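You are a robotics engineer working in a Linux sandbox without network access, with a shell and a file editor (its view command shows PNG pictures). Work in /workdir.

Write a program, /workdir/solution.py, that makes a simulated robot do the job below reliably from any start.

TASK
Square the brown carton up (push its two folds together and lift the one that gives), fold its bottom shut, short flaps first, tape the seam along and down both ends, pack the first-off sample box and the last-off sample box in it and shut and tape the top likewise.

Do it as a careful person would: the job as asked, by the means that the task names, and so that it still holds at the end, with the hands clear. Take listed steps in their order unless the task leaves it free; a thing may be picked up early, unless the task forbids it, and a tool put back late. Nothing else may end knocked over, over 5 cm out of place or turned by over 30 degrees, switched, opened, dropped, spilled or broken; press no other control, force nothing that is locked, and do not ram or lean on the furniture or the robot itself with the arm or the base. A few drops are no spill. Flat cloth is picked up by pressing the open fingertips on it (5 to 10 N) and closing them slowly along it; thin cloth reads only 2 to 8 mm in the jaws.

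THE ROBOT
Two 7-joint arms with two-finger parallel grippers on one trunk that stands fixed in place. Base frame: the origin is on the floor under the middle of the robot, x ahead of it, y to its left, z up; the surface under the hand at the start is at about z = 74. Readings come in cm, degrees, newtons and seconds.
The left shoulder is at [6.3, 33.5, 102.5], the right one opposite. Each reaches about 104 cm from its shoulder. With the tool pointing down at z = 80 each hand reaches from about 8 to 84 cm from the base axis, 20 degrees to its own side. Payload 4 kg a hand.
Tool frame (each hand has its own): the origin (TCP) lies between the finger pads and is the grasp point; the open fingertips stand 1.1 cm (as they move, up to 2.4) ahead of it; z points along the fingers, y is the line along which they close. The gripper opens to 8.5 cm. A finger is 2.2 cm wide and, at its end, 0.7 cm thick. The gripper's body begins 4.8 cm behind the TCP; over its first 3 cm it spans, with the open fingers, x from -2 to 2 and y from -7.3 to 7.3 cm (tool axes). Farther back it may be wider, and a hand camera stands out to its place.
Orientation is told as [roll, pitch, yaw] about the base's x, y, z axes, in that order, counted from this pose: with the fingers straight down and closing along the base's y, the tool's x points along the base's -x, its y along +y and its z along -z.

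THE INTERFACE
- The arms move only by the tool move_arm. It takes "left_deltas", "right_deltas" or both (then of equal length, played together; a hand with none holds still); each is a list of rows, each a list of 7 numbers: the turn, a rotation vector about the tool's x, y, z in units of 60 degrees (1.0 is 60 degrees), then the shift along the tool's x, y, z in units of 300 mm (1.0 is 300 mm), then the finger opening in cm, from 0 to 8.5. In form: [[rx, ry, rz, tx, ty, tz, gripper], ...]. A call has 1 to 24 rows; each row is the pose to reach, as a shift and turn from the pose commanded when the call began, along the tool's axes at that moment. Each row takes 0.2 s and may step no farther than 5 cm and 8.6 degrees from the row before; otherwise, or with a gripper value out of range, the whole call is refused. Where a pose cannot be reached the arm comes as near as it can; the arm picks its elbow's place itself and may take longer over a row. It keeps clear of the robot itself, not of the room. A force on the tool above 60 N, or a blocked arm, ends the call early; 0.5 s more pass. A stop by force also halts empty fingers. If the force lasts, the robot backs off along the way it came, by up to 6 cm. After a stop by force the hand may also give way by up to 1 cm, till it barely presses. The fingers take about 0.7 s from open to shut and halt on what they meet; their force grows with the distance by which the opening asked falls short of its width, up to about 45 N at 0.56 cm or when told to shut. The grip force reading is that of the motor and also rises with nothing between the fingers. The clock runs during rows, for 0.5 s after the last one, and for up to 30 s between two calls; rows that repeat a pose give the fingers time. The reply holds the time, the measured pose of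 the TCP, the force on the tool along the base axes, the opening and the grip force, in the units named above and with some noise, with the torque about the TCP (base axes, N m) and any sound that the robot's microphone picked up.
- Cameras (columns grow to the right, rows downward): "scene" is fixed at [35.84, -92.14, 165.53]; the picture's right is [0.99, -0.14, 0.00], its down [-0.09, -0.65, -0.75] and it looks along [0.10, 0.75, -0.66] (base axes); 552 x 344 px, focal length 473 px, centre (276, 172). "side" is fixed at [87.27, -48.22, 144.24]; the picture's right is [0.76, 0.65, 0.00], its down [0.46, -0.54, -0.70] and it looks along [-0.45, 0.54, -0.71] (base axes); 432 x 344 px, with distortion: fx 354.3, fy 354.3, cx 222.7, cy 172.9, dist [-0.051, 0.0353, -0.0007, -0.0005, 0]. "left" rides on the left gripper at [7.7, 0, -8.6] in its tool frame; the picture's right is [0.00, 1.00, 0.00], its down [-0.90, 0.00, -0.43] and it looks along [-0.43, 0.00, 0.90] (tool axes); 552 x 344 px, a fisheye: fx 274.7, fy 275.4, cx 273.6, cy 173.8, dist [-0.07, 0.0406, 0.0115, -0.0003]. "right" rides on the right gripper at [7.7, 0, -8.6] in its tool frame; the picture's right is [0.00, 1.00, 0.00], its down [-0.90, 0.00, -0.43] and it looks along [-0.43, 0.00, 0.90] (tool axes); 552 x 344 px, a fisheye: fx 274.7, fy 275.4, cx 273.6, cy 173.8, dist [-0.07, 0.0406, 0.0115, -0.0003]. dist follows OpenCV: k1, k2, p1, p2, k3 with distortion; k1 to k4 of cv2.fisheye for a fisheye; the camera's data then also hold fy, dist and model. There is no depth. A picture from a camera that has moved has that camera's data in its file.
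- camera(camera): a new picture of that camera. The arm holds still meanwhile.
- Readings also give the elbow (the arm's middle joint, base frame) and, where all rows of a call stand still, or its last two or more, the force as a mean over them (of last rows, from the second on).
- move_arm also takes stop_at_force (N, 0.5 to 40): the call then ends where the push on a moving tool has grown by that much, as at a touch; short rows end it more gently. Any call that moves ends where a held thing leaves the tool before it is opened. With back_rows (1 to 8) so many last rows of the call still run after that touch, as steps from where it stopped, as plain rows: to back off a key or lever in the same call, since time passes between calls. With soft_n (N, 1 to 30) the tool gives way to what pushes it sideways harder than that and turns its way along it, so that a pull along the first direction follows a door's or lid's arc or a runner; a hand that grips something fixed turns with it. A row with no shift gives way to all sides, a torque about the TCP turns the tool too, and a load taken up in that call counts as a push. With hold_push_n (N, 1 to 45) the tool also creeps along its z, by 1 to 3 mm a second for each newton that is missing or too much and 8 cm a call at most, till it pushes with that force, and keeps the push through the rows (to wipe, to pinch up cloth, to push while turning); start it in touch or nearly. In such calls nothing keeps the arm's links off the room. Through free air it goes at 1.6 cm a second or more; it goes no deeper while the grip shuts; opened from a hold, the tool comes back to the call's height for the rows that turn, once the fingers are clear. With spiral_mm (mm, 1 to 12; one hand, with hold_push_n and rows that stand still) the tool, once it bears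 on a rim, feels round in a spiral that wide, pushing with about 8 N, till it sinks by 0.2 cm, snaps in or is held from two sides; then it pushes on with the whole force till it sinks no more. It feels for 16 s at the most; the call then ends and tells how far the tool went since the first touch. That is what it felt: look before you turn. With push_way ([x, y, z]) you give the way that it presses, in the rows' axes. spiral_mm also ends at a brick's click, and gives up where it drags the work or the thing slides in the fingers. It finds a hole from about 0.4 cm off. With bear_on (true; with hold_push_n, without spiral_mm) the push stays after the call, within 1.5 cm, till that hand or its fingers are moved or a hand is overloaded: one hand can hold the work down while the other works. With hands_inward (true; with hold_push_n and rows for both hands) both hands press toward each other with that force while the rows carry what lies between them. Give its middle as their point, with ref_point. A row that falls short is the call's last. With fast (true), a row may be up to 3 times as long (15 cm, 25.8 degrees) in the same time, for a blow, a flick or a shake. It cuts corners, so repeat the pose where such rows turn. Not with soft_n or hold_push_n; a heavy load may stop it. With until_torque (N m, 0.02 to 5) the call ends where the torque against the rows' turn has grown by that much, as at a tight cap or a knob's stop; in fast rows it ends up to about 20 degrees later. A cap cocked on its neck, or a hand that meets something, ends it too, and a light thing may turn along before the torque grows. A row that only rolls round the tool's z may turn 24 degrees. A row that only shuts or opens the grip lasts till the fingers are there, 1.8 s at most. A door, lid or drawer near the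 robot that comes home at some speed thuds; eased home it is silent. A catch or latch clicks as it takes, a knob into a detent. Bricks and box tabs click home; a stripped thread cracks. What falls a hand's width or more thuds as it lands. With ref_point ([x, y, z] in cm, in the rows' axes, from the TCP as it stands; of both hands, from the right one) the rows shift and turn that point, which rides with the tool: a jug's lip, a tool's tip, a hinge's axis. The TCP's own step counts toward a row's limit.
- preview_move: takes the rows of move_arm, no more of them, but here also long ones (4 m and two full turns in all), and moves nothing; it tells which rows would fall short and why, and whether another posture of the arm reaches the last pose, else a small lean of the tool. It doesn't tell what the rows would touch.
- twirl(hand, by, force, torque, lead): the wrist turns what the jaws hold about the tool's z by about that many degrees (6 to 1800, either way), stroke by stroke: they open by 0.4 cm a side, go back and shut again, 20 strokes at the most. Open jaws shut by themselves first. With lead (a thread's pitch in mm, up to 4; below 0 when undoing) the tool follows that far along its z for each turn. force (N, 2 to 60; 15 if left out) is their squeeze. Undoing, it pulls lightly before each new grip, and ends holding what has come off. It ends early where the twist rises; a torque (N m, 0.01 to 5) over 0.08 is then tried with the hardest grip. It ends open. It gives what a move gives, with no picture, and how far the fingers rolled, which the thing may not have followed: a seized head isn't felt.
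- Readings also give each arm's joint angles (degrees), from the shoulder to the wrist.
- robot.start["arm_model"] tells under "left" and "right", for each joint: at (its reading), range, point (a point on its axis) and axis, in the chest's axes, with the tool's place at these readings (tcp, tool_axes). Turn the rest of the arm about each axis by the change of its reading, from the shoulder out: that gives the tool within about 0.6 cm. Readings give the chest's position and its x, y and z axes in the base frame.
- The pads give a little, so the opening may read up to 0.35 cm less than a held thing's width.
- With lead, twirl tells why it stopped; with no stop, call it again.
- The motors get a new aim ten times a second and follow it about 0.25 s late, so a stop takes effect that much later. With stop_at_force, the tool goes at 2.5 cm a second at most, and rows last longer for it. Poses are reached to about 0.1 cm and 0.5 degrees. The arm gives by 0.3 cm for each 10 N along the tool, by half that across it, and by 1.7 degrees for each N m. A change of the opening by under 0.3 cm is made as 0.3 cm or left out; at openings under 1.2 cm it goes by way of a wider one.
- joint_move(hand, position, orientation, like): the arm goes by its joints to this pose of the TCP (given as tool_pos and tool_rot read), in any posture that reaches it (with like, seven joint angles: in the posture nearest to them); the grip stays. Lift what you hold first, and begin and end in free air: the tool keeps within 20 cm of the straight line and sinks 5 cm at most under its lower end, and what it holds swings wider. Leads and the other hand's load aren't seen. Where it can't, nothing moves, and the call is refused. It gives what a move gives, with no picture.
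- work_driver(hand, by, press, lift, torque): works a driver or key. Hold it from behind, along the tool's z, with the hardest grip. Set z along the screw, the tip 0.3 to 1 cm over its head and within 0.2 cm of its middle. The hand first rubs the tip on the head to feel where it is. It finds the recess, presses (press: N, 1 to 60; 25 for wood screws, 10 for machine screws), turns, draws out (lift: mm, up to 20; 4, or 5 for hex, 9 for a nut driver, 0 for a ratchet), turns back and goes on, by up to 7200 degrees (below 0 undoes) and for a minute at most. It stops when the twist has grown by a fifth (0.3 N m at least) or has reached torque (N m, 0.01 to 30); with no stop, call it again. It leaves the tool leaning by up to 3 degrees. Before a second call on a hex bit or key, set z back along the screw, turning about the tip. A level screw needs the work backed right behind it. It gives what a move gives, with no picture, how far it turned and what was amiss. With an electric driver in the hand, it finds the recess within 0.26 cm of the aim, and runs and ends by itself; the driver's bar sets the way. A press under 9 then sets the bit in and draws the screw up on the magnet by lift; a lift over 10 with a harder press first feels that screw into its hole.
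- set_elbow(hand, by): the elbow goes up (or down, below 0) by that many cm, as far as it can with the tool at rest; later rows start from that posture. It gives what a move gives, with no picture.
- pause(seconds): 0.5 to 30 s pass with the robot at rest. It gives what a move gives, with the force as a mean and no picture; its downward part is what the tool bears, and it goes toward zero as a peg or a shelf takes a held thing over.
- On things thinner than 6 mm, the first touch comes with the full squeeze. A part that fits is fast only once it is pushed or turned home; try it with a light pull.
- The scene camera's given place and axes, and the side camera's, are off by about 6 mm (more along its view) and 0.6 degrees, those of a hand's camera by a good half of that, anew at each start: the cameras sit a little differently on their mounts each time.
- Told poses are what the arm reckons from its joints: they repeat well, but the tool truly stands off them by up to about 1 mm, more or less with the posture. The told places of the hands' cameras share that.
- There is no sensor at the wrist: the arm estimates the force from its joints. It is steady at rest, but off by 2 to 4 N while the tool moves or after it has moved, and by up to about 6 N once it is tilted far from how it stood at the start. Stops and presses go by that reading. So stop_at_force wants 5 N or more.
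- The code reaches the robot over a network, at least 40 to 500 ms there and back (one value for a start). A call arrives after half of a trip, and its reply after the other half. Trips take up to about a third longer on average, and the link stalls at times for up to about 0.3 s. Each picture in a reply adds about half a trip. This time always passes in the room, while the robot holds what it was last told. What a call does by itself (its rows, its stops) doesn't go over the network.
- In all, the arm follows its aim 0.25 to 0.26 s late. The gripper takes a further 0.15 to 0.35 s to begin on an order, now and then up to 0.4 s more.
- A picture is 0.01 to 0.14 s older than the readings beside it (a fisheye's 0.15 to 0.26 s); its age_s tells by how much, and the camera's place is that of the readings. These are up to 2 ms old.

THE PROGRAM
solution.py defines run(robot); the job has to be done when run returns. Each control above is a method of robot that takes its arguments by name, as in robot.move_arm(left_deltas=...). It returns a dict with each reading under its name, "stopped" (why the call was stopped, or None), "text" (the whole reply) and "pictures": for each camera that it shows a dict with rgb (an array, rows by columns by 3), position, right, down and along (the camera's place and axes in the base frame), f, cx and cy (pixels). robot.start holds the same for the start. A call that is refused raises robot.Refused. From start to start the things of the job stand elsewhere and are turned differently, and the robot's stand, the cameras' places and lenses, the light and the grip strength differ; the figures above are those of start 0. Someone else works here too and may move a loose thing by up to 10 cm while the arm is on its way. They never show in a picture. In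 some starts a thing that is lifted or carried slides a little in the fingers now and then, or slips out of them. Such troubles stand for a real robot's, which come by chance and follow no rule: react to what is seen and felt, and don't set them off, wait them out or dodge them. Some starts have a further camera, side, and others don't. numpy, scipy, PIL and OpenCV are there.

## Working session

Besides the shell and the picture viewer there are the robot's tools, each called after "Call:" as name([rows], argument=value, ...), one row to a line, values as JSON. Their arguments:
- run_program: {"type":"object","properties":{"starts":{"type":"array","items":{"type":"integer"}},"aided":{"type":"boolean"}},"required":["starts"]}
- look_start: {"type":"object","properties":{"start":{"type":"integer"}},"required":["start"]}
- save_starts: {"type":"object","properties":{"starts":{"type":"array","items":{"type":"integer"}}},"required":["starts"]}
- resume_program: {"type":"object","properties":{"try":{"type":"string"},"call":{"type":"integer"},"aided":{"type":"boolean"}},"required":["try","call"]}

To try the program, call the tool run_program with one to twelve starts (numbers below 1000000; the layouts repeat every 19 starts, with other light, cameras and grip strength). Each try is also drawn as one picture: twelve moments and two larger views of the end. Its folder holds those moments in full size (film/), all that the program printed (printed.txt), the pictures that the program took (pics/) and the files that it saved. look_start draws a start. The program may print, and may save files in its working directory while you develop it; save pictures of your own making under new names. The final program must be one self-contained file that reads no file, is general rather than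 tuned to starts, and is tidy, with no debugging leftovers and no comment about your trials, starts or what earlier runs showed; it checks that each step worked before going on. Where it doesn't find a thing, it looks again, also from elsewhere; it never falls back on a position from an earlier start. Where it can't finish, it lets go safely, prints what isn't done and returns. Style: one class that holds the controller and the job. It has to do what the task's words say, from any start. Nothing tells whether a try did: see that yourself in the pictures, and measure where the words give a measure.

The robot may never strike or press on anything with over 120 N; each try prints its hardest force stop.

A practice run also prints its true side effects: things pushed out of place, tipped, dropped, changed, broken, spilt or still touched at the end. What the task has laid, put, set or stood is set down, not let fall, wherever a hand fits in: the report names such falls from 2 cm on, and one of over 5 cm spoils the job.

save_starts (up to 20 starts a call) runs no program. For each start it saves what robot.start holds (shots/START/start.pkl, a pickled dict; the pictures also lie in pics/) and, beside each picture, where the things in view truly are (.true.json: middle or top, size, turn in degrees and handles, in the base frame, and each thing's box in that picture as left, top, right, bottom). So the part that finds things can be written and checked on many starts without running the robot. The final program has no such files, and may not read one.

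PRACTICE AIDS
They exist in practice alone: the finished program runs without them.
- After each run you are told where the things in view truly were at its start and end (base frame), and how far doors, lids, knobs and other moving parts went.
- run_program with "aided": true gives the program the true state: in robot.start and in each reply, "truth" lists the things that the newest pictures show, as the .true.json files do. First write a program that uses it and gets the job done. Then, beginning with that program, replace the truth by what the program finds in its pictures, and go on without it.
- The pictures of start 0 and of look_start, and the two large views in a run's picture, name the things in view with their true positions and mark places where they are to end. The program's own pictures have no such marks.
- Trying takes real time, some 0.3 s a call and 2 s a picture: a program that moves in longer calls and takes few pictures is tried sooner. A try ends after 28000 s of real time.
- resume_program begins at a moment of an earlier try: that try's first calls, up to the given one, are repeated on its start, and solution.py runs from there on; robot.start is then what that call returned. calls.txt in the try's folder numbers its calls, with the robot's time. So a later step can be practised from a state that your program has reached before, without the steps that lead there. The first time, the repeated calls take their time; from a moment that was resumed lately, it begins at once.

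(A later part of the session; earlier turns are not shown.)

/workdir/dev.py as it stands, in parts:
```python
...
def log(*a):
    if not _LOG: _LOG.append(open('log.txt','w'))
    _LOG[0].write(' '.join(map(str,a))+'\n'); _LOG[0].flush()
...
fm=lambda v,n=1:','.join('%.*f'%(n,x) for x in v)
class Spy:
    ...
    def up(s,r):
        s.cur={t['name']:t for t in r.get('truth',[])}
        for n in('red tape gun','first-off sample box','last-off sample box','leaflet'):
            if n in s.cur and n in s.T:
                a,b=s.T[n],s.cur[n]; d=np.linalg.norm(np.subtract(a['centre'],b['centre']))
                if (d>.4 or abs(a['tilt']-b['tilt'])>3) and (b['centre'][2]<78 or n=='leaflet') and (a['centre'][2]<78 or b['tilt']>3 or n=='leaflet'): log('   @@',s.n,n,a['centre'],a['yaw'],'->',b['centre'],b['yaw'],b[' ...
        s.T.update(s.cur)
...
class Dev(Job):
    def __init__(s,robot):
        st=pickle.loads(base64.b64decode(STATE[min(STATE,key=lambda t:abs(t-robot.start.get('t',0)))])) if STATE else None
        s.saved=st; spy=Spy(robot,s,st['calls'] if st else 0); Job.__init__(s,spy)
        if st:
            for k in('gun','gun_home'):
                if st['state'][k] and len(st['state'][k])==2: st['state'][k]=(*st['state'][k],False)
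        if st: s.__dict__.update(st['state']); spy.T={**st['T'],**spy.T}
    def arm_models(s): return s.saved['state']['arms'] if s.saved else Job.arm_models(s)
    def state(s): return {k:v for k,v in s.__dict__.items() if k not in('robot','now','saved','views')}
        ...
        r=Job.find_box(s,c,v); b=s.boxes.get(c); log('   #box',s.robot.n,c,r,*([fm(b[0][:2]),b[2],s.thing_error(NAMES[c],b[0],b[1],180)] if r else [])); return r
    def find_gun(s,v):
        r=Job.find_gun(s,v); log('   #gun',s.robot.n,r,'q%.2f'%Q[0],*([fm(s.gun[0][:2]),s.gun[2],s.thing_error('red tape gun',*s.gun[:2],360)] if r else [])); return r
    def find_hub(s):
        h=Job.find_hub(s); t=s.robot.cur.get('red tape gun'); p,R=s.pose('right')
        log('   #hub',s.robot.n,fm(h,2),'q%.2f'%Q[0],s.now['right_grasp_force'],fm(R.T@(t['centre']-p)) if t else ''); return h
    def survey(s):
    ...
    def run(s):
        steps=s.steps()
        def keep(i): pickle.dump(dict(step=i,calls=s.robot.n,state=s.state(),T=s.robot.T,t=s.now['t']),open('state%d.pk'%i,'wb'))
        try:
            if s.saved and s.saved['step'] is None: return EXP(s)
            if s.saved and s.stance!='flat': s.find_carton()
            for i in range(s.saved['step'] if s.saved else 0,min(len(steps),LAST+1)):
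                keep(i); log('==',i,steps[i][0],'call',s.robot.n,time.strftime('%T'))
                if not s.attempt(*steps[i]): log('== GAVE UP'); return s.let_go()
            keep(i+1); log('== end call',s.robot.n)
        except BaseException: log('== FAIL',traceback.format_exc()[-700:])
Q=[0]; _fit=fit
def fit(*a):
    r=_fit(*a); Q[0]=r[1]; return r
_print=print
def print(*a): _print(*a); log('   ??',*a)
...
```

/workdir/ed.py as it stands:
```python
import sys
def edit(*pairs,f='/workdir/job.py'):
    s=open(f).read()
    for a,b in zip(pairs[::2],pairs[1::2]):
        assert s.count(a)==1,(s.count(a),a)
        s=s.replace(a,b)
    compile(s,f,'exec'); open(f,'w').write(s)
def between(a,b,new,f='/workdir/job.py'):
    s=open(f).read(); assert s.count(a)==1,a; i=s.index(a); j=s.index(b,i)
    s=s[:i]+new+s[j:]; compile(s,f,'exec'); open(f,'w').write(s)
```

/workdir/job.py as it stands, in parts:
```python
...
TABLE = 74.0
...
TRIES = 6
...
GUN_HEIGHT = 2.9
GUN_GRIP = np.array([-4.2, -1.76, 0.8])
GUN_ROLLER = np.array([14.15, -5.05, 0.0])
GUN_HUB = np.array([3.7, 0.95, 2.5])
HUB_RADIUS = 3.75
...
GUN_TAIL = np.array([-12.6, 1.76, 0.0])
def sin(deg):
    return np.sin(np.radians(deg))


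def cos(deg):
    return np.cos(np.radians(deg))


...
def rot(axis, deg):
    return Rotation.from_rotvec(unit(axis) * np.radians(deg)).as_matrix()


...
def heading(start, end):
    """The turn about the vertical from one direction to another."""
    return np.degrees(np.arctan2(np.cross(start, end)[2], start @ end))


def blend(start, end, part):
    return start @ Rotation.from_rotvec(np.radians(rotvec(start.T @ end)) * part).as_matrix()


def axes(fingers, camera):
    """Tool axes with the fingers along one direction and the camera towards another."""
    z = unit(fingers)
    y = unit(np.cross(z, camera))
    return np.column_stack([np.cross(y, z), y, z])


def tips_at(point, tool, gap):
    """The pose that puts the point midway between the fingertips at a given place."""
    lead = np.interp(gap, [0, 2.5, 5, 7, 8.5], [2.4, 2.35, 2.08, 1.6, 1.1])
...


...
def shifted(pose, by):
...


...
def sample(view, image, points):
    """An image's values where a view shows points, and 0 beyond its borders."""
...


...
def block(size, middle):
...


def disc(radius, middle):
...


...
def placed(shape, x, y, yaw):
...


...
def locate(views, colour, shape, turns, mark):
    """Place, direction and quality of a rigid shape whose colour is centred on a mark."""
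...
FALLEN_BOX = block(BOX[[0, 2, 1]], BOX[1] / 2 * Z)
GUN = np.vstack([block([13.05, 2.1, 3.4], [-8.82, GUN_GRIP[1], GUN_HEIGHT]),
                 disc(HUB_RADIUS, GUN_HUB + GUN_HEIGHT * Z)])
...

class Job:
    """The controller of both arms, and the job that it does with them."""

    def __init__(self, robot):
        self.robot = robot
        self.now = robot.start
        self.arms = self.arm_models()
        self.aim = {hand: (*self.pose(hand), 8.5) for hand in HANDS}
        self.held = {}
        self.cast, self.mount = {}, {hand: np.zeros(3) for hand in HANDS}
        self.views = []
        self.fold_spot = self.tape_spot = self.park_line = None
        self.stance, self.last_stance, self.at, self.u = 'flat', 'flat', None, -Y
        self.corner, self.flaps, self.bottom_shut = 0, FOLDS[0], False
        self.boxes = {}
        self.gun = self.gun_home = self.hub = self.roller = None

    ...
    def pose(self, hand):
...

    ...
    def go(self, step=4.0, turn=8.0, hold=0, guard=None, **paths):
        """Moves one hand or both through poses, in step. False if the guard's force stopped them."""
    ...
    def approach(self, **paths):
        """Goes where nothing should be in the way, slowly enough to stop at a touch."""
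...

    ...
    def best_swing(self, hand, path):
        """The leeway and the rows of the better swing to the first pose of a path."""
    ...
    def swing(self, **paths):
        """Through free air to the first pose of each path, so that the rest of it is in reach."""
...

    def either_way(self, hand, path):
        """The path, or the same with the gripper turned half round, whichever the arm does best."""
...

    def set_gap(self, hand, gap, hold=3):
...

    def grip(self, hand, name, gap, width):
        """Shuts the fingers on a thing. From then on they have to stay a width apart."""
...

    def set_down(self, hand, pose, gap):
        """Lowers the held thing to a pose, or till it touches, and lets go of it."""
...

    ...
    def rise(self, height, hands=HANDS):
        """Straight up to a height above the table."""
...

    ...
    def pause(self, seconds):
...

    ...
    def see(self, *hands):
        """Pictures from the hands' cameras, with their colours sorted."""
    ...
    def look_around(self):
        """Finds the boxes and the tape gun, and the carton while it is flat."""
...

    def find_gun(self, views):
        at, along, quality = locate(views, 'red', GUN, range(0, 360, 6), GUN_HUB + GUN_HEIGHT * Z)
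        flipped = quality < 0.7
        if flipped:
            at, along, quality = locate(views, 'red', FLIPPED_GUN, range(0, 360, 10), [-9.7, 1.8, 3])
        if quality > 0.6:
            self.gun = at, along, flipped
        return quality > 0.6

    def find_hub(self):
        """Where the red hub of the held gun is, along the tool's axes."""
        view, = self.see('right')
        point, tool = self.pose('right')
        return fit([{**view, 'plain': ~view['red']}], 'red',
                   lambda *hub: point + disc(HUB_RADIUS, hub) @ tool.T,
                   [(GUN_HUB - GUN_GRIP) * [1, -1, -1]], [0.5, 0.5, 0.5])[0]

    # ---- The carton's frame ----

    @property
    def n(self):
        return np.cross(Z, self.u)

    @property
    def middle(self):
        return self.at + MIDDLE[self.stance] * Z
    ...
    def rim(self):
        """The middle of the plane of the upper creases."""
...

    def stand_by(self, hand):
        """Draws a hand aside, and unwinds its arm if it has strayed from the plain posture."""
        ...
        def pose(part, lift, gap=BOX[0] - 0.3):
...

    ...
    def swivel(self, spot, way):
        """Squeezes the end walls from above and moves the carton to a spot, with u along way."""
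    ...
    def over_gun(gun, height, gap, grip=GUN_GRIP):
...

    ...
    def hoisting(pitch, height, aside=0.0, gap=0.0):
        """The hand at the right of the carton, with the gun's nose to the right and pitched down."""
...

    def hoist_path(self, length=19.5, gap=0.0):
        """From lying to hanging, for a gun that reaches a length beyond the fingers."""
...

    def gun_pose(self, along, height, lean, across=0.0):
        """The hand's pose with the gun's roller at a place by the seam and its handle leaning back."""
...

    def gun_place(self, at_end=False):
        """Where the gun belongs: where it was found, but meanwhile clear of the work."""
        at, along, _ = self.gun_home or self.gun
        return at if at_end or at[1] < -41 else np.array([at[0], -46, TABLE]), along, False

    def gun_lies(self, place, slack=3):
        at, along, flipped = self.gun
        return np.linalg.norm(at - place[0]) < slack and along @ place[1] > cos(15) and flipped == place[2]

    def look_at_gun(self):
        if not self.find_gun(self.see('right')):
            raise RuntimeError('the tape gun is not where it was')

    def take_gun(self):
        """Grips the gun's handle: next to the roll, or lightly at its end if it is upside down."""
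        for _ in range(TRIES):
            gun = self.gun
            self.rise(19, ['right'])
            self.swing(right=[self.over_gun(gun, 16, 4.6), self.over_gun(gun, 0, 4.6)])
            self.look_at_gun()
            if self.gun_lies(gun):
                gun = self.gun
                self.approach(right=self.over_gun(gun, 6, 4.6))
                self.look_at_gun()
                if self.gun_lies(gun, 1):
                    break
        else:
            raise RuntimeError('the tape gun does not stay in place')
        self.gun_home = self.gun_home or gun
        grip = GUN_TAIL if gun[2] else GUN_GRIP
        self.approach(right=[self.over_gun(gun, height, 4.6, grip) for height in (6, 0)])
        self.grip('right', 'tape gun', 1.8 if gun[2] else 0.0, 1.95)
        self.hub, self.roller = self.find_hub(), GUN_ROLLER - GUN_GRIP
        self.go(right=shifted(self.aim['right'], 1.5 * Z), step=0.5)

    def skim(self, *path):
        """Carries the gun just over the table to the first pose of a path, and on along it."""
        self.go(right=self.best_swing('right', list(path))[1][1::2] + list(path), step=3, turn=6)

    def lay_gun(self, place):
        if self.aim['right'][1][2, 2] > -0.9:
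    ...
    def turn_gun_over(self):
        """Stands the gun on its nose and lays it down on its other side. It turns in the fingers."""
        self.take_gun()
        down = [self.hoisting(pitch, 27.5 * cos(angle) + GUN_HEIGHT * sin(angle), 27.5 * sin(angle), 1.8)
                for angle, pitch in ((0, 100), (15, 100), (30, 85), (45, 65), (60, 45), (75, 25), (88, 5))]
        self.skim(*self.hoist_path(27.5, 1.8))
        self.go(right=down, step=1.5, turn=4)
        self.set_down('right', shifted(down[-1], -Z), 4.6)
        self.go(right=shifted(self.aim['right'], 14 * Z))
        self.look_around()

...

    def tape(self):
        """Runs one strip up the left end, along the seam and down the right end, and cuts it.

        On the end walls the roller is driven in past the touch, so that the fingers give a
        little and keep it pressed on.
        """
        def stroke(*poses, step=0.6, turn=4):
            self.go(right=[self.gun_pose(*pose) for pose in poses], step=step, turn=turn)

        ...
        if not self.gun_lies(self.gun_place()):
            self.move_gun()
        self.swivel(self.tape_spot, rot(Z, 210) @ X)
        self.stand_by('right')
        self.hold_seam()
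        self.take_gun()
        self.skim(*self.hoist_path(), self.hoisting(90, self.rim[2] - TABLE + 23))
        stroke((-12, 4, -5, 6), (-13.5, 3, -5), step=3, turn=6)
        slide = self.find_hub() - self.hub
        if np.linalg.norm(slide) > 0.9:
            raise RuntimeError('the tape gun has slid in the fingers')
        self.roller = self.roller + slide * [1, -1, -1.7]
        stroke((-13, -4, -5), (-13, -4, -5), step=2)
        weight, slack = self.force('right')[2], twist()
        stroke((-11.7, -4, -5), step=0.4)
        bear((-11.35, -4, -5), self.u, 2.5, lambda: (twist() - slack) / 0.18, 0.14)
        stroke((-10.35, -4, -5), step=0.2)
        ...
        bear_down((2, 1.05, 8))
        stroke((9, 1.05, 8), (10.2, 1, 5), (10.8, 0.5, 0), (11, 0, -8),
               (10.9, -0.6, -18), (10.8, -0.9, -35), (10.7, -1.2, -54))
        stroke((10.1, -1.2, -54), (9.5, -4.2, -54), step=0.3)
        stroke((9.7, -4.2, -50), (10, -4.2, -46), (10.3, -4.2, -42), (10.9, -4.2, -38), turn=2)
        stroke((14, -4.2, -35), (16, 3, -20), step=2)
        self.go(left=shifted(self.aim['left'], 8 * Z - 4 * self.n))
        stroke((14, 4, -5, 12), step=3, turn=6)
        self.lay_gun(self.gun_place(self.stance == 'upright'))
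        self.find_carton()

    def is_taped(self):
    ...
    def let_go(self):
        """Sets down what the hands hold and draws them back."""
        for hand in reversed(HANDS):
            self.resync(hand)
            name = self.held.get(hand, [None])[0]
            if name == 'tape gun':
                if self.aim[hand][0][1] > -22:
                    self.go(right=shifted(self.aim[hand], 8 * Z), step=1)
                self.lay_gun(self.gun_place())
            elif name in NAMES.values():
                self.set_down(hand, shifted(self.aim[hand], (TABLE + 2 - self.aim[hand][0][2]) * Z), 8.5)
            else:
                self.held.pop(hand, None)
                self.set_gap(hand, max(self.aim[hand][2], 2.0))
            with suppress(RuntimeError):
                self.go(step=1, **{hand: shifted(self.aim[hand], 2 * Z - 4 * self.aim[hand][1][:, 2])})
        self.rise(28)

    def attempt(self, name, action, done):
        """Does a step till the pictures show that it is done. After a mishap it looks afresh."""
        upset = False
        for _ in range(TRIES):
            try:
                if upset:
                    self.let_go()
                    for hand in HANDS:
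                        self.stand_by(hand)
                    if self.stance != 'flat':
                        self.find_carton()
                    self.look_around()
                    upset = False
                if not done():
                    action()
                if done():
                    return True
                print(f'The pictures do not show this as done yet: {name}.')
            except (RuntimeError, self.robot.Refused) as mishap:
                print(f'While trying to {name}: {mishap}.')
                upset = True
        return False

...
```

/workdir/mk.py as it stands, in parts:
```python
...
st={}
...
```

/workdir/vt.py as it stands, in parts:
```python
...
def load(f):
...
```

```bash
cd /workdir; cp job.py job_037.py; cat > e.py <<'E'
exec(open('ed.py').read())
between('GUN = np.vstack([block([13.05','\n\nclass Job:','''GUN = np.vstack([block([13.05, 2.1, 3.4], [-8.82, GUN_GRIP[1], 0]), disc(HUB_RADIUS, GUN_HUB)])
# The gun's red parts in each way that it may lie. Upside down, its side plate hides the most.
GUN_SHAPES = {
    'right way up': GUN + GUN_HEIGHT * Z,
    'upside down': np.vstack([block([11.35, 2.1, 3.4], [-9.68, GUN_TAIL[1], 2.5]),
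                              np.minimum(disc(HUB_RADIUS, [3.7, -0.95, 4.6]), [99, -2.1, 99])]),
    'on its roller': GUN @ rot(X, -90) @ rot(Y, 7) + 4.8 * Z,
    'on its roll': GUN @ rot(X, 90) @ rot(Y, 21) + 4.9 * Z}
''')
between('    def find_gun(self, views):',"    # ---- The carton's frame",'''    def find_gun(self, views, lies=GUN_SHAPES, turns=range(0, 360, 6)):
        """Finds the tape gun: its place, the direction of its nose and how it lies."""
        best = 0.5
        for lie in lies:
            at, along, quality = locate(views, 'red', GUN_SHAPES[lie], turns, GUN_SHAPES[lie][-1].mean(0))
            if quality > best:
                best, self.gun = quality, (at, along, lie)
            if best > 0.75:
                break
        return best > 0.5

    def find_hub(self):
        """Where the held gun's hub is along the tool's axes, told by the dark ring round it."""
        view, = self.see('right')
        point, tool = self.pose('right')
        red = np.float32(view['rgb'][..., 0]) + 10
        lines = 1 - red / cv2.morphologyEx(red, cv2.MORPH_CLOSE, np.ones((9, 9)))
        angles = np.arange(0, 360, 5)
        ring = HUB_RADIUS * np.column_stack([cos(angles), sin(angles), 0 * angles])
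        hub = (GUN_HUB - GUN_GRIP) * [1, -1, -1]
        for step, blur in ((0.25, 4), (0.05, 1)):
            places = hub + step * np.mgrid[-6:7, -6:7, -6:7].reshape(3, -1).T
            darkness = sample(view, cv2.GaussianBlur(lines, (0, 0), blur),
                              point + (places[:, None] + ring) @ tool.T).mean(1)
            hub = places[darkness.argmax()]
        if darkness.max() < 0.17:
            raise RuntimeError('the tape gun does not sit right in the fingers')
        return hub

''')
between('    def gun_place(self, at_end=False):','    def tape(self):','''    def gun_place(self, at_end=False):
        """Where the gun belongs: where it was found, but meanwhile clear of the work."""
        at, along, lie = self.gun_home or self.gun
        return at if at_end or at[1] < -41 else np.array([at[0], -46, TABLE]), along, lie

    def gun_lies(self, place, slack=3):
        at, along, lie = self.gun
        return np.linalg.norm(at - place[0]) < slack and along @ place[1] > cos(15) and lie == place[2]

    def look_at_gun(self, place):
        """Finds the gun from close by, if it lies about as it does at a place."""
        if not self.find_gun(self.see('right'), [place[2]], heading(X, place[1]) + np.arange(-24, 25, 6)):
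            raise RuntimeError('the tape gun is not where it was')

    def take_gun(self):
        """Grips the gun's handle: next to the roll, or lightly at its end if it is upside down."""
        flipped = self.gun[2] == 'upside down'
        for _ in range(TRIES):
            gun = self.gun
            self.rise(19, ['right'])
            self.swing(right=[self.over_gun(gun, height, 4.6) for height in (24, 0)])
            self.go(right=self.over_gun(gun, 16, 4.6))
            self.look_at_gun(gun)
            if self.gun_lies(gun):
                gun = self.gun
                self.approach(right=self.over_gun(gun, 12 if flipped else 6, 4.6))
                self.look_at_gun(gun)
                if self.gun_lies(gun, 1):
                    break
        else:
            raise RuntimeError('the tape gun does not stay in place')
        self.gun_home = self.gun_home or gun
        self.approach(right=[self.over_gun(gun, height, 4.6, GUN_TAIL if flipped else GUN_GRIP)
                             for height in (6, 0)])
        self.grip('right', 'tape gun', 1.8 if flipped else 0.0, 1.95)

    def skim(self, *path):
        """Carries the gun just over the table to the first pose of a path, and on along it."""
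        lacking = TABLE + 5.2 - self.aim['right'][0][2]
        if lacking > 0.5:
            self.go(right=shifted(self.aim['right'], lacking * Z), step=0.5)
        self.go(right=self.best_swing('right', list(path))[1][1::2] + list(path), step=3, turn=6)

    def lay_gun(self, place, length=19.5):
        if self.aim['right'][1][2, 2] > -0.9:
            self.go(right=[self.hoisting(90, 36)] + self.hoist_path(length)[::-1], step=3, turn=6)
        self.skim(self.over_gun(place, 1.5, 0.0))
        self.set_down('right', self.over_gun(place, -0.05, 0.0), 4.6)
        self.go(right=self.over_gun(place, 16, 4.6))

    def turn_gun_over(self):
        """Stands the gun on its nose and lays it down on its other side. It turns in the fingers."""
        self.take_gun()
        down = [self.hoisting(pitch, 27.5 * cos(angle) + GUN_HEIGHT * sin(angle), 27.5 * sin(angle), 1.8)
                for angle, pitch in ((0, 100), (15, 100), (30, 85), (45, 65), (60, 45), (75, 25), (88, 5))]
        self.skim(*self.hoist_path(27.5, 1.8))
        self.go(right=down, step=1.5, turn=4)
        self.set_down('right', shifted(down[-1], -Z), 4.6)

    def tip_gun(self):
        """Tips a gun that stands on an edge onto its side plate, with a finger on its hub."""
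        at, along, lie = self.gun
        hub = placed(GUN_SHAPES[lie][-1].mean(0), *at[:2], heading(X, along))
        side = np.cross(Z, along) * np.sign((hub - at) @ np.cross(Z, along))
        path = self.either_way('right', [
            tips_at(hub + out * side + height * Z, axes(-Z, side), 0.0)
            for out, height in ((3.5, 21), (3.5, 2.7), (-4.5, 2.7))])
        self.swing(right=path)
        self.approach(right=path[1:])

    def move_gun(self, at_end=False):
        """Lays the gun where it belongs, the right way up."""
        for _ in range(2):
            if self.gun[2] != 'right way up':
                self.turn_gun_over() if self.gun[2] == 'upside down' else self.tip_gun()
                self.look_around()
        if self.gun[2] != 'right way up':
            raise RuntimeError(f'the tape gun lies {self.gun[2]}')
        self.take_gun()
        self.lay_gun(self.gun_place(at_end))
        self.look_at_gun(self.gun_place(at_end))

''')
edit('''        self.take_gun()
        self.skim(*self.hoist_path(), self.hoisting(90, self.rim[2] - TABLE + 23))
''','''        self.take_gun()
        hub, self.roller = self.find_hub(), GUN_ROLLER - GUN_GRIP
        self.skim(*self.hoist_path(), self.hoisting(90, self.rim[2] - TABLE + 23))
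''','slide = self.find_hub() - self.hub','slide = self.find_hub() - hub',
'''        self.lay_gun(self.gun_place(self.stance == 'upright'))
''','''        self.lay_gun(self.gun_place(self.stance == 'upright'))
        self.look_at_gun(self.gun_place(self.stance == 'upright'))
''','self.lay_gun(self.gun_place())','self.lay_gun(self.gun_place(), 29)',
'self.gun = self.gun_home = self.hub = self.roller = None','self.gun = self.gun_home = self.roller = None',
'''        upset = False
        for _ in range(TRIES):''','''        upset = False
        for _ in range(2 * TRIES):''')
edit('''        if st:
            for k in('gun','gun_home'):
                if st['state'][k] and len(st['state'][k])==2: st['state'][k]=(*st['state'][k],False)
''','''        if st:
            for k in('gun','gun_home'):
                if st['state'][k] and not isinstance(st['state'][k][2],str): st['state'][k]=(*st['state'][k][:2],'right way up')
''','''    def find_gun(s,v):
        r=Job.find_gun(s,v); log('   #gun',s.robot.n,r,'q%.2f'%Q[0],''','''    def find_gun(s,v,*a):
        del QS[:]; r=Job.find_gun(s,v,*a); log('   #gun',s.robot.n,r,'q'+fm(QS,2),''',
'Q=[0]; _fit=fit','Q=[0]; QS=[]; _fit=fit','Q[0]=r[1]; return r','Q[0]=r[1]; QS.append(r[1]); return r',
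"fm(h,2),'q%.2f'%Q[0],","fm(h,2),",
"            keep(i+1); log('== end call',s.robot.n)","            keep(i+1); log('== end call',s.robot.n)\n            if 'AFTER' in globals(): AFTER(s)",f='/workdir/dev.py')
E
python3 e.py; cat > t6.py <<'E'
exec(open('vt.py').read())
class R: start=pickle.load(open('shots/0/start.pkl','rb'))
j=Job(R)
for run,ks in (('036_start8',(299,300,303,304)),('036_start8',(307,308,312,313)),('036_start8',(316,317,320,321)),('037_start10',(333,334,337,338)),('034_start8',(285,286,289,290))):
    ps=[load(glob.glob('runs/%s/p%d_*.pkl'%(run,k))[0]) for k in ks]; vs=[p['pic'] for p in ps]; t=ps[-1]['truth']['red tape gun']; print(t['centre'],t['yaw'],t['tilt'])
    t0=time.time()
    for lie,sh in GUN_SHAPES.items():
        at,al,q=locate(vs,'red',sh,range(0,360,6),sh[-1].mean(0)); print('   ',lie,at.round(1),round(heading(X,al)),round(q,2),end='')
    print(' t%.1f'%(time.time()-t0))
E
python3 t6.py
```

```text
[37.3, -22.4, 78.9] -60.0 90
    right way up [ 36.2 -17.8  74. ] 107 0.46    upside down [ 36.4 -12.1  74. ] -80 0.39    on its roller [ 37.4 -14.1  74. ] -100 0.38    on its roll [ 37.5 -23.   74. ] -61 0.81 t10.5
[37.3, -22.4, 78.9] -60.0 90
    right way up [ 35.4 -12.2  74. ] -117 0.45    upside down [ 40.5 -23.   74. ] -42 0.51    on its roller [ 40.5 -21.1  74. ] -46 0.54    on its roll [ 37.6 -22.9  74. ] -61 0.74 t10.2
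[37.3, -22.4, 78.9] -60.0 90
    right way up [ 37.9 -23.3  74. ] -70 0.46    upside down [ 40.3 -23.2  74. ] -43 0.37    on its roller [ 40.  -21.1  74. ] -46 0.51    on its roll [ 37.7 -22.8  74. ] -61 0.65 t10.8
[51.5, -32.0, 76.7] -141.0 176
    right way up [ 49.6 -31.   74. ] -168 0.37    upside down [ 51.8 -31.6  74. ] -141 0.67    on its roller [ 52.  -31.9  74. ] -150 0.5    on its roll [ 50.1 -28.4  74. ] -169 0.42 t19.2
[42.7, -49.3, 76.7] 48.0 175
    right way up [ 44.3 -51.5  74. ] 17 0.3    upside down [ 42.8 -49.5  74. ] 48 0.76    on its roller [ 42.5 -49.7  74. ] 37 0.53    on its roll [ 44.7 -52.6  74. ] 19 0.38 t9.2
```

```bash
cd /workdir; cat > x.py <<'E'
def AFTER(s):
    s.swivel(s.tape_spot, rot(Z,210)@X)
    rng=np.random.default_rng(int(abs(s.gun_home[0][0])*100))
    for i in range(7):
        try:
            s.stand_by('left'); s.stand_by('right'); s.take_gun(); s.roller=GUN_ROLLER-GUN_GRIP
            p=s.hoist_path(); k=rng.integers(5,8) if i%3==0 else 7
            s.skim(*p[:k],*([s.hoisting(90,rng.uniform(24,40))] if i%3 else []))
            if i>4:
                a,b=s.aim['right'],s.gun_pose(-12,4,-5,6); f=rng.uniform(.1,.4); s.go(right=(a[0]+(b[0]-a[0])*f,blend(a[1],b[1],f),0.))
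        except RuntimeError as e: log('   ?? setup',e)
        s.held.clear(); s.set_gap('right',3); s.pause(1); t=s.robot.T['red tape gun']
        log('== drop',i,'call',s.robot.n,fm(s.aim['right'][0]),'->',t['centre'],t['yaw'],t['tilt'])
        first=[1]
        def act():
            if first: first.pop(); raise RuntimeError('test drop')
            s.move_gun()
        if not s.attempt('recover',act,lambda:not first and s.gun_lies(s.gun_place())): log('== GAVE UP'); return
    log('== drops done')
E
sed -i 's/for _ in range(2 \* TRIES):/for _ in range(2 * TRIES):/' job.py; ./mk.py 6 +x; sed -i 's/for _ in range(2 \* TRIES):/for _ in range(4):/' solution.py
```

```text
18:14:10
```

Call:
run_program(starts=[2,4,11,17], aided=true)

```text
start 2: the program ran to its end; ended at 331 s after 137 calls; force stops 0; side effects: none; picture: runs/038_start2/film.png
truly, at the start (base frame, cm): brown carton middle [35.5, -13.6, 74.2], turned -69.0 degrees; first-off sample box middle [41.3, 3.1, 77.4], turned -35.0 degrees; brown carton inside top [31.3, -15.2, 81.3], turned -69.0 degrees; last-off sample box middle [38.7, 18.6, 77.4], turned 14.0 degrees; brown carton back wall middle [40.5, -26.7, 75.1], turned to 178.0 degrees (shut 90.0, open 0.0); brown carton back top flap middle [48.5, -23.6, 75.1], turned to 0.0 degrees (shut 90.0, open 0.0); brown carton front top flap middle [43.5, -10.5, 74.2], turned to 0.0 degrees (shut 90.0, open 0.0); brown carton left wall middle [34.4, -10.8, 74.8], turned to 2.0 degrees (shut 90.0, open 0.0); brown carton left top flap middle [42.1, -7.8, 74.8], turned to 0.0 degrees (shut 90.0, open 0.0); brown carton right wall middle [41.5, -29.5, 74.4], turned to 2.0 degrees (shut 90.0, open 0.0); brown carton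 right top flap middle [49.2, -26.5, 74.4], turned to -0.0 degrees (shut 90.0, open 0.0); brown carton back bottom flap middle [32.4, -29.7, 75.1], turned to 0.0 degrees (shut 90.0, open 0.0); brown carton front bottom flap middle [27.4, -16.7, 74.2], turned to 0.0 degrees (shut 90.0, open 0.0); brown carton left bottom flap middle [26.7, -13.7, 74.8], turned to 0.0 degrees (shut 90.0, open 0.0); brown carton right bottom flap middle [33.8, -32.4, 74.4], turned to -0.0 degrees (shut 90.0, open 0.0); leaflet middle [72.7, -12.5, 87.3], turned -80.0 degrees
truly, at the end (base frame, cm): brown carton middle [39.5, 6.2, 86.1], turned -150.0 degrees; first-off sample box middle [44.8, 29.0, 77.4], turned 0.0 degrees; brown carton inside top [43.1, 0.0, 90.6], turned -150.0 degrees; last-off sample box middle [57.7, 29.0, 77.4], turned 0.0 degrees; brown carton front bottom flap middle [40.6, 4.2, 94.0], turned to 39.8 degrees (shut 90.0, open 0.0); brown carton back bottom flap middle [45.3, -3.9, 93.6], turned to 48.6 degrees (shut 90.0, open 0.0); brown carton right bottom flap middle [37.4, -3.4, 91.0], turned to 86.9 degrees (shut 90.0, open 0.0); brown carton left bottom flap middle [48.8, 3.4, 91.1], turned to 86.3 degrees (shut 90.0, open 0.0); brown carton right wall middle [34.3, -5.2, 86.1], turned to 89.6 degrees (shut 90.0, open 0.0); brown carton left wall middle [51.9, 5.1, 86.1], turned to 89.6 degrees (shut 90.0, open 0.0); brown carton back wall middle [46.7, -6.2, 86.1], turned to 90.4 degrees (shut 90.0, open 0.0); brown carton right top flap middle [34.3, -5.1, 77.9], turned to -0.0 degrees (shut 90.0, open 0.0); brown carton left top flap middle [51.9, 5.1, 77.9], turned to 0.0 degrees (shut 90.0, open 0.0); brown carton back top flap middle [46.6,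 -6.2, 77.5], turned to 1.2 degrees (shut 90.0, open 0.0); brown carton front top flap middle [39.5, 6.2, 77.5], turned to 1.0 degrees (shut 90.0, open 0.0); leaflet middle [72.7, -12.5, 87.3], turned -80.0 degrees
truly, parts that move: brown carton back wall turns from 90 (shut) to 0 (open) degrees: 178 at the start, 45 to 178 on the way, 90.4 at the end; brown carton back top flap turns from 90 (shut) to 0 (open) degrees: 0 at the start, 0 to 1.4 on the way, 1.2 at the end; brown carton front top flap turns from 90 (shut) to 0 (open) degrees: 0 at the start, 0 to 1.2 on the way, 1 at the end; brown carton left wall turns from 90 (shut) to 0 (open) degrees: 2 at the start, 2 to 135 on the way, 89.6 at the end; brown carton left top flap turns from 90 (shut) to 0 (open) degrees: 0 at the start, 0 to 0 on the way, 0 at the end; brown carton right wall turns from 90 (shut) to 0 (open) degrees: 2 at the start, 2 to 135 on the way, 89.6 at the end; brown carton right top flap turns from 90 (shut) to 0 (open) degrees: -0 at the start, -0 to -0 on the way, -0 at the end; brown carton back bottom flap turns from 90 (shut) to 0 (open) degrees: 0 at the start, 0 to 89.3 on the way, 48.6 at the end

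start 4: the program ran to its end; ended at 315 s after 136 calls; force stops 0; side effects: none; picture: runs/038_start4/film.png
truly, at the start (base frame, cm): brown carton middle [41.1, -8.3, 74.2], turned -62.0 degrees; first-off sample box middle [43.0, 8.0, 77.4], turned -16.0 degrees; brown carton inside top [37.2, -10.5, 81.3], turned -62.0 degrees; last-off sample box middle [57.5, 12.1, 77.4], turned 158.0 degrees; brown carton back wall middle [47.7, -20.6, 75.1], turned to 178.0 degrees (shut 90.0, open 0.0); brown carton right wall middle [49.2, -23.3, 74.4], turned to 2.0 degrees (shut 90.0, open 0.0); brown carton back top flap middle [55.3, -16.5, 75.1], turned to 0.0 degrees (shut 90.0, open 0.0); brown carton back bottom flap middle [40.1, -24.7, 75.1], turned to 0.0 degrees (shut 90.0, open 0.0); brown carton right bottom flap middle [41.9, -27.2, 74.4], turned to -0.0 degrees (shut 90.0, open 0.0); leaflet middle [75.4, -19.7, 87.3], turned -91.0 degrees; brown carton front top flap middle [48.7, -4.2, 74.2], turned to 0.0 degrees (shut 90.0, open 0.0); brown carton left wall middle [39.6, -5.7, 74.8], turned to 2.0 degrees (shut 90.0, open 0.0); brown carton front bottom flap middle [33.5, -12.4, 74.2], turned to 0.0 degrees (shut 90.0, open 0.0); brown carton left top flap middle [46.9, -1.8, 74.8], turned to 0.0 degrees (shut 90.0, open 0.0); brown carton left bottom flap middle [32.4, -9.6, 74.8], turned to 0.0 degrees (shut 90.0, open 0.0); red tape gun middle [52.9, -55.2, 76.9], turned 12.0 degrees
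truly, at the end (base frame, cm): brown carton middle [39.4, 6.1, 86.1], turned -149.0 degrees; first-off sample box middle [43.2, 29.0, 77.4], turned 0.0 degrees; brown carton inside top [43.1, -0.1, 90.6], turned -149.0 degrees; last-off sample box middle [56.3, 29.1, 77.4], turned 180.0 degrees; brown carton front bottom flap middle [40.6, 4.2, 94.0], turned to 39.5 degrees (shut 90.0, open 0.0); brown carton left bottom flap middle [48.8, 3.3, 91.1], turned to 86.3 degrees (shut 90.0, open 0.0); brown carton right bottom flap middle [37.4, -3.5, 91.0], turned to 86.9 degrees (shut 90.0, open 0.0); brown carton back bottom flap middle [45.3, -4.0, 93.5], turned to 49.2 degrees (shut 90.0, open 0.0); brown carton right wall middle [34.3, -5.3, 86.1], turned to 89.6 degrees (shut 90.0, open 0.0); brown carton left wall middle [51.8, 5.1, 86.1], turned to 89.6 degrees (shut 90.0, open 0.0); brown carton back wall middle [46.7, -6.3, 86.1], turned to 90.4 degrees (shut 90.0, open 0.0); brown carton left top flap middle [51.8, 5.1, 77.9], turned to 0.0 degrees (shut 90.0, open 0.0); brown carton right top flap middle [34.3, -5.3, 77.9], turned to -0.0 degrees (shut 90.0, open 0.0); brown carton front top flap middle [39.5, 6.1, 77.5], turned to 1.0 degrees (shut 90.0, open 0.0); brown carton back top flap middle [46.6, -6.2, 77.5], turned to 1.6 degrees (shut 90.0, open 0.0)
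truly, parts that move: brown carton back wall turns from 90 (shut) to 0 (open) degrees: 178 at the start, 45.8 to 178 on the way, 90.4 at the end; brown carton right wall turns from 90 (shut) to 0 (open) degrees: 2 at the start, 2 to 134.2 on the way, 89.6 at the end; brown carton back top flap turns from 90 (shut) to 0 (open) degrees: 0 at the start, -0.1 to 1.7 on the way, 1.6 at the end; brown carton back bottom flap turns from 90 (shut) to 0 (open) degrees: 0 at the start, 0 to 90 on the way, 49.2 at the end; brown carton right bottom flap turns from 90 (shut) to 0 (open) degrees: -0 at the start, -0 to 111.7 on the way, 86.9 at the end; brown carton front top flap turns from 90 (shut) to 0 (open) degrees: 0 at the start, 0 to 1.1 on the way, 1 at the end; brown carton left wall turns from 90 (shut) to 0 (open) degrees: 2 at the start, 2 to 134.2 on the way, 89.6 at the end; brown carton front bottom flap turns from 90 (shut) to 0 (open) degrees: 0 at the start, 0 to 71.1 on the way, 39.5 at the end

start 11: the program ran to its end; ended at 307 s after 137 calls; force stops 0; side effects: none; picture: runs/038_start11/film.png
truly, at the start (base frame, cm): brown carton middle [51.2, -8.1, 74.2], turned -109.0 degrees; first-off sample box middle [49.8, 23.5, 77.4], turned -60.0 degrees; brown carton inside top [47.0, -6.6, 81.3], turned -109.0 degrees; last-off sample box middle [39.8, 9.2, 77.4], turned 14.0 degrees; brown carton back bottom flap middle [38.5, -18.6, 75.1], turned to 0.0 degrees (shut 90.0, open 0.0); brown carton back wall middle [46.7, -21.3, 75.1], turned to 178.0 degrees (shut 90.0, open 0.0); brown carton right bottom flap middle [38.0, -21.6, 74.4], turned to -0.0 degrees (shut 90.0, open 0.0); brown carton right wall middle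 [45.8, -24.2, 74.4], turned to 2.0 degrees (shut 90.0, open 0.0); brown carton back top flap middle [54.9, -24.1, 75.1], turned to 0.0 degrees (shut 90.0, open 0.0); brown carton front bottom flap middle [43.0, -5.3, 74.2], turned to 0.0 degrees (shut 90.0, open 0.0); brown carton right top flap middle [53.6, -26.8, 74.4], turned to -0.0 degrees (shut 90.0, open 0.0); brown carton left bottom flap middle [44.3, -2.6, 74.8], turned to 0.0 degrees (shut 90.0, open 0.0); brown carton left wall middle [52.1, -5.2, 74.8], turned to 2.0 degrees (shut 90.0, open 0.0); brown carton front top flap middle [59.4, -10.8, 74.2], turned to 0.0 degrees (shut 90.0, open 0.0); brown carton left top flap middle [60.0, -7.8, 74.8], turned to 0.0 degrees (shut 90.0, open 0.0)
truly, at the end (base frame, cm): brown carton middle [39.5, 6.1, 86.1], turned -150.0 degrees; first-off sample box middle [50.0, 28.9, 77.4], turned 0.0 degrees; brown carton inside top [43.1, -0.1, 90.6], turned -150.0 degrees; last-off sample box middle [37.0, 28.9, 77.4], turned 0.0 degrees; brown carton front bottom flap middle [40.6, 4.1, 94.0], turned to 39.8 degrees (shut 90.0, open 0.0); brown carton back bottom flap middle [45.3, -4.0, 93.6], turned to 48.3 degrees (shut 90.0, open 0.0); brown carton right bottom flap middle [37.4, -3.5, 91.0], turned to 86.8 degrees (shut 90.0, open 0.0); brown carton left bottom flap middle [48.8, 3.2, 91.1], turned to 86.3 degrees (shut 90.0, open 0.0); brown carton right wall middle [34.3, -5.3, 86.1], turned to 89.6 degrees (shut 90.0, open 0.0); brown carton left wall middle [51.9, 5.0, 86.1], turned to 89.6 degrees (shut 90.0, open 0.0); brown carton back wall middle [46.7, -6.3, 86.1], turned to 90.4 degrees (shut 90.0, open 0.0); brown carton right top flap middle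 [34.3, -5.3, 77.9], turned to -0.0 degrees (shut 90.0, open 0.0); brown carton left top flap middle [51.9, 5.0, 77.9], turned to 0.0 degrees (shut 90.0, open 0.0); brown carton back top flap middle [46.6, -6.3, 77.5], turned to 0.5 degrees (shut 90.0, open 0.0); brown carton front top flap middle [39.5, 6.0, 77.5], turned to 1.1 degrees (shut 90.0, open 0.0)
truly, parts that move: brown carton back bottom flap turns from 90 (shut) to 0 (open) degrees: 0 at the start, 0 to 88.8 on the way, 48.3 at the end; brown carton back wall turns from 90 (shut) to 0 (open) degrees: 178 at the start, 45.1 to 178 on the way, 90.4 at the end; brown carton right bottom flap turns from 90 (shut) to 0 (open) degrees: -0 at the start, -0 to 112.4 on the way, 86.8 at the end; brown carton right wall turns from 90 (shut) to 0 (open) degrees: 2 at the start, 2 to 134.9 on the way, 89.6 at the end; brown carton back top flap turns from 90 (shut) to 0 (open) degrees: 0 at the start, 0 to 0.6 on the way, 0.5 at the end; brown carton front bottom flap turns from 90 (shut) to 0 (open) degrees: 0 at the start, -0.1 to 71.1 on the way, 39.8 at the end; brown carton right top flap turns from 90 (shut) to 0 (open) degrees: -0 at the start, -0 to -0 on the way, -0 at the end; brown carton left bottom flap turns from 90 (shut) to 0 (open) degrees: 0 at the start, 0 to 112 on the way, 86.3 at the end

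start 17: the program ran to its end; ended at 324 s after 137 calls; force stops 0; side effects: none; picture: runs/038_start17/film.png
truly, at the start (base frame, cm): brown carton middle [46.3, -13.1, 74.2], turned -97.0 degrees; first-off sample box middle [57.8, 2.6, 77.4], turned 50.0 degrees; brown carton inside top [41.9, -12.5, 81.3], turned -97.0 degrees; last-off sample box middle [39.2, 15.6, 77.4], turned 33.0 degrees; brown carton back wall middle [44.6, -27.0, 75.1], turned to 178.0 degrees (shut 90.0, open 0.0); brown carton back top flap middle [53.2, -28.0, 75.1], turned to 0.0 degrees (shut 90.0, open 0.0); brown carton back bottom flap middle [36.0, -25.9, 75.1], turned to 0.0 degrees (shut 90.0, open 0.0); brown carton front top flap middle [54.9, -14.2, 74.2], turned to 0.0 degrees (shut 90.0, open 0.0); brown carton left wall middle [46.7, -10.1, 74.8], turned to 2.0 degrees (shut 90.0, open 0.0); brown carton left top flap middle [54.9, -11.1, 74.8], turned to 0.0 degrees (shut 90.0, open 0.0); brown carton front bottom flap middle [37.8, -12.0, 74.2], turned to 0.0 degrees (shut 90.0, open 0.0); brown carton left bottom flap middle [38.5, -9.1, 74.8], turned to 0.0 degrees (shut 90.0, open 0.0); leaflet middle [77.1, -14.4, 87.3], turned -95.0 degrees; red tape gun middle [43.0, -53.6, 76.9], turned -13.0 degrees
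truly, at the end (base frame, cm): brown carton middle [39.5, 6.2, 86.1], turned -150.0 degrees; first-off sample box middle [52.1, 29.0, 77.4], turned 0.0 degrees; brown carton inside top [43.1, 0.0, 90.6], turned -150.0 degrees; last-off sample box middle [39.2, 29.0, 77.4], turned 0.0 degrees; brown carton front bottom flap middle [40.6, 4.2, 94.0], turned to 39.8 degrees (shut 90.0, open 0.0); brown carton left bottom flap middle [48.7, 3.3, 91.1], turned to 86.2 degrees (shut 90.0, open 0.0); brown carton back bottom flap middle [45.3, -4.0, 93.6], turned to 49.1 degrees (shut 90.0, open 0.0); brown carton right bottom flap middle [37.4, -3.4, 91.0], turned to 87.0 degrees (shut 90.0, open 0.0); brown carton right wall middle [34.3, -5.2, 86.1], turned to 89.4 degrees (shut 90.0, open 0.0); brown carton left wall middle [51.8, 5.1, 86.1], turned to 89.4 degrees (shut 90.0, open 0.0); brown carton back wall middle [46.6, -6.3, 86.1], turned to 90.6 degrees (shut 90.0, open 0.0); brown carton right top flap middle [34.3, -5.2, 77.9], turned to -0.0 degrees (shut 90.0, open 0.0); brown carton left top flap middle [51.8, 5.1, 77.9], turned to 0.0 degrees (shut 90.0, open 0.0); brown carton front top flap middle [39.5, 6.1, 77.5], turned to 0.8 degrees (shut 90.0, open 0.0); brown carton back top flap middle [46.6, -6.2, 77.5], turned to 1.0 degrees (shut 90.0, open 0.0)
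truly, parts that move: brown carton back wall turns from 90 (shut) to 0 (open) degrees: 178 at the start, 45.1 to 178 on the way, 90.6 at the end; brown carton back top flap turns from 90 (shut) to 0 (open) degrees: 0 at the start, 0 to 1 on the way, 1 at the end; brown carton back bottom flap turns from 90 (shut) to 0 (open) degrees: 0 at the start, 0 to 89.8 on the way, 49.1 at the end; brown carton front top flap turns from 90 (shut) to 0 (open) degrees: 0 at the start, 0 to 0.9 on the way, 0.8 at the end; brown carton left wall turns from 90 (shut) to 0 (open) degrees: 2 at the start, 2 to 134.9 on the way, 89.4 at the end; brown carton left top flap turns from 90 (shut) to 0 (open) degrees: 0 at the start, 0 to 0 on the way, 0 at the end; brown carton front bottom flap turns from 90 (shut) to 0 (open) degrees: 0 at the start, 0 to 70.9 on the way, 39.8 at the end; brown carton left bottom flap turns from 90 (shut) to 0 (open) degrees: 0 at the start, 0 to 112.5 on the way, 86.2 at the end
```

```bash
cd /workdir; tail -12 runs/038_start2/log.txt | cut -c1-160; grep -h "#gun" runs/038_*/log.txt | head
```

```text
133 view_carton:574 t324 |l 54.8,6.8,105.1 F0,-0,0 g6.04 M0.10 |r 30.9,-7.0,105.1 F-2,-1,2 g6.01 M0.09 |C 39.5,6.2,86.1 y-150 t90 W90 B86,87,40,49 T0,-0,1,1 || 
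134 view_carton:574 t329 |l 50.9,11.3,110.2 F-1,0,2 g8.50 M0.16 |r 35.2,-11.3,110.1 F-1,1,1 g8.50 M-0.02 |C 39.5,6.2,86.1 y-150 t90 W90 B86,87,40,49 T0,-0,1,1 |
   #carton 137 inverted 43.0,0.3 -150 W91 88,92,51,40 q0.97 err -0.09,0.26 -0.5
== FAIL Traceback (most recent call last):
  File "solution.py", line 1436, in run
    if 'AFTER' in globals(): AFTER(s)
                             ~~~~~^^^
  File "solution.py", line 1446, in AFTER
    rng=np.random.default_rng(int(abs(s.gun_home[0][0])*100))
                                      ~~~~~~~~~~^^^
TypeError: 'NoneType' object is not subscriptable

   #gun 10 True q0.89 53.3,-51.0 right way up err 0.02,-0.02 -0.2 tilt 0
   #gun 9 True q0.88 43.5,-53.7 right way up err 0.55,-0.12 0.6 tilt 0
   #gun 10 True q0.88 39.4,-46.4 right way up err 0.26,0.17 0.6 tilt 0
   #gun 10 True q0.90 53.1,-55.3 right way up err 0.16,-0.13 0.1 tilt 0
```

```bash
cd /workdir; sed -i 's/s.gun_home\[0\]\[0\]/s.gun[0][0]/' x.py; echo 'EXP=AFTER' >> x.py; ./mk.py 6 038_start2 p137 038_start4 p136 038_start11 p137 038_start17 p137 +x; sed -i 's/for _ in range(2 \* TRIES):/for _ in range(4):/' solution.py
```

```text
resume runs/038_start2 call 137
resume runs/038_start4 call 136
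resume runs/038_start11 call 137
resume runs/038_start17 call 137
18:20:19
```

Call:
resume_program(try="038_start2", call=137, aided=true)

```text
start 2: the program ran to its end; ended at 991 s after 246 calls; force stops 0; side effects: none; picture: runs/039_start2/film.png
truly, at the start (base frame, cm): brown carton middle [35.5, -13.6, 74.2], turned -69.0 degrees; first-off sample box middle [41.3, 3.1, 77.4], turned -35.0 degrees; brown carton inside top [31.3, -15.2, 81.3], turned -69.0 degrees; last-off sample box middle [38.7, 18.6, 77.4], turned 14.0 degrees; brown carton back wall middle [40.5, -26.7, 75.1], turned to 178.0 degrees (shut 90.0, open 0.0); brown carton back top flap middle [48.5, -23.6, 75.1], turned to 0.0 degrees (shut 90.0, open 0.0); brown carton front top flap middle [43.5, -10.5, 74.2], turned to 0.0 degrees (shut 90.0, open 0.0); brown carton left wall middle [34.4, -10.8, 74.8], turned to 2.0 degrees (shut 90.0, open 0.0); brown carton left top flap middle [42.1, -7.8, 74.8], turned to 0.0 degrees (shut 90.0, open 0.0); brown carton right wall middle [41.5, -29.5, 74.4], turned to 2.0 degrees (shut 90.0, open 0.0); brown carton right top flap middle [49.2, -26.5, 74.4], turned to -0.0 degrees (shut 90.0, open 0.0); brown carton back bottom flap middle [32.4, -29.7, 75.1], turned to 0.0 degrees (shut 90.0, open 0.0); brown carton front bottom flap middle [27.4, -16.7, 74.2], turned to 0.0 degrees (shut 90.0, open 0.0); brown carton left bottom flap middle [26.7, -13.7, 74.8], turned to 0.0 degrees (shut 90.0, open 0.0); brown carton right bottom flap middle [33.8, -32.4, 74.4], turned to -0.0 degrees (shut 90.0, open 0.0); leaflet middle [72.7, -12.5, 87.3], turned -80.0 degrees
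truly, at the end (base frame, cm): brown carton middle [39.3, 7.7, 86.1], turned -153.0 degrees; first-off sample box middle [44.8, 29.0, 77.4], turned 0.0 degrees; brown carton inside top [42.5, 1.2, 90.6], turned -153.0 degrees; last-off sample box middle [57.7, 29.0, 77.4], turned 0.0 degrees; brown carton front bottom flap middle [40.3, 5.6, 94.0], turned to 39.8 degrees (shut 90.0, open 0.0); brown carton back bottom flap middle [44.5, -2.8, 93.6], turned to 48.6 degrees (shut 90.0, open 0.0); brown carton left bottom flap middle [48.4, 4.2, 91.1], turned to 86.3 degrees (shut 90.0, open 0.0); brown carton right bottom flap middle [36.6, -1.8, 91.0], turned to 86.9 degrees (shut 90.0, open 0.0); red tape gun middle [71.0, -18.8, 79.4], turned 79.0 degrees; brown carton left wall middle [51.6, 5.8, 86.1], turned to 89.6 degrees (shut 90.0, open 0.0); brown carton back wall middle [45.7, -5.2, 86.1], turned to 90.4 degrees (shut 90.0, open 0.0); leaflet middle [81.2, -9.2, 87.3], turned -90.0 degrees; brown carton right wall middle [33.4, -3.4, 86.1], turned to 89.6 degrees (shut 90.0, open 0.0); brown carton left top flap middle [51.6, 5.8, 77.9], turned to 0.0 degrees (shut 90.0, open 0.0); brown carton front top flap middle [39.3, 7.6, 77.5], turned to 1.2 degrees (shut 90.0, open 0.0); brown carton back top flap middle [45.7, -5.2, 77.5], turned to -0.3 degrees (shut 90.0, open 0.0)
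truly, parts that move: brown carton back wall turns from 90 (shut) to 0 (open) degrees: 178 at the start, 45 to 178 on the way, 90.4 at the end; brown carton back top flap turns from 90 (shut) to 0 (open) degrees: 0 at the start, -0.3 to 1.4 on the way, -0.3 at the end; brown carton front top flap turns from 90 (shut) to 0 (open) degrees: 0 at the start, 0 to 1.2 on the way, 1.2 at the end; brown carton left wall turns from 90 (shut) to 0 (open) degrees: 2 at the start, 2 to 135 on the way, 89.6 at the end; brown carton left top flap turns from 90 (shut) to 0 (open) degrees: 0 at the start, 0 to 0 on the way, 0 at the end; brown carton right wall turns from 90 (shut) to 0 (open) degrees: 2 at the start, 2 to 135 on the way, 89.6 at the end; brown carton right top flap turns from 90 (shut) to 0 (open) degrees: -0 at the start, -0 to -0 on the way, -0 at the end; brown carton back bottom flap turns from 90 (shut) to 0 (open) degrees: 0 at the start, 0 to 89.3 on the way, 48.6 at the end
While trying to recover: test drop.
While trying to recover: test drop.
While trying to recover: test drop.
While trying to recover: the tape gun lies on its roll.
While trying to recover: a hand met something.
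While trying to recover: a hand cannot reach where it has to go.
```

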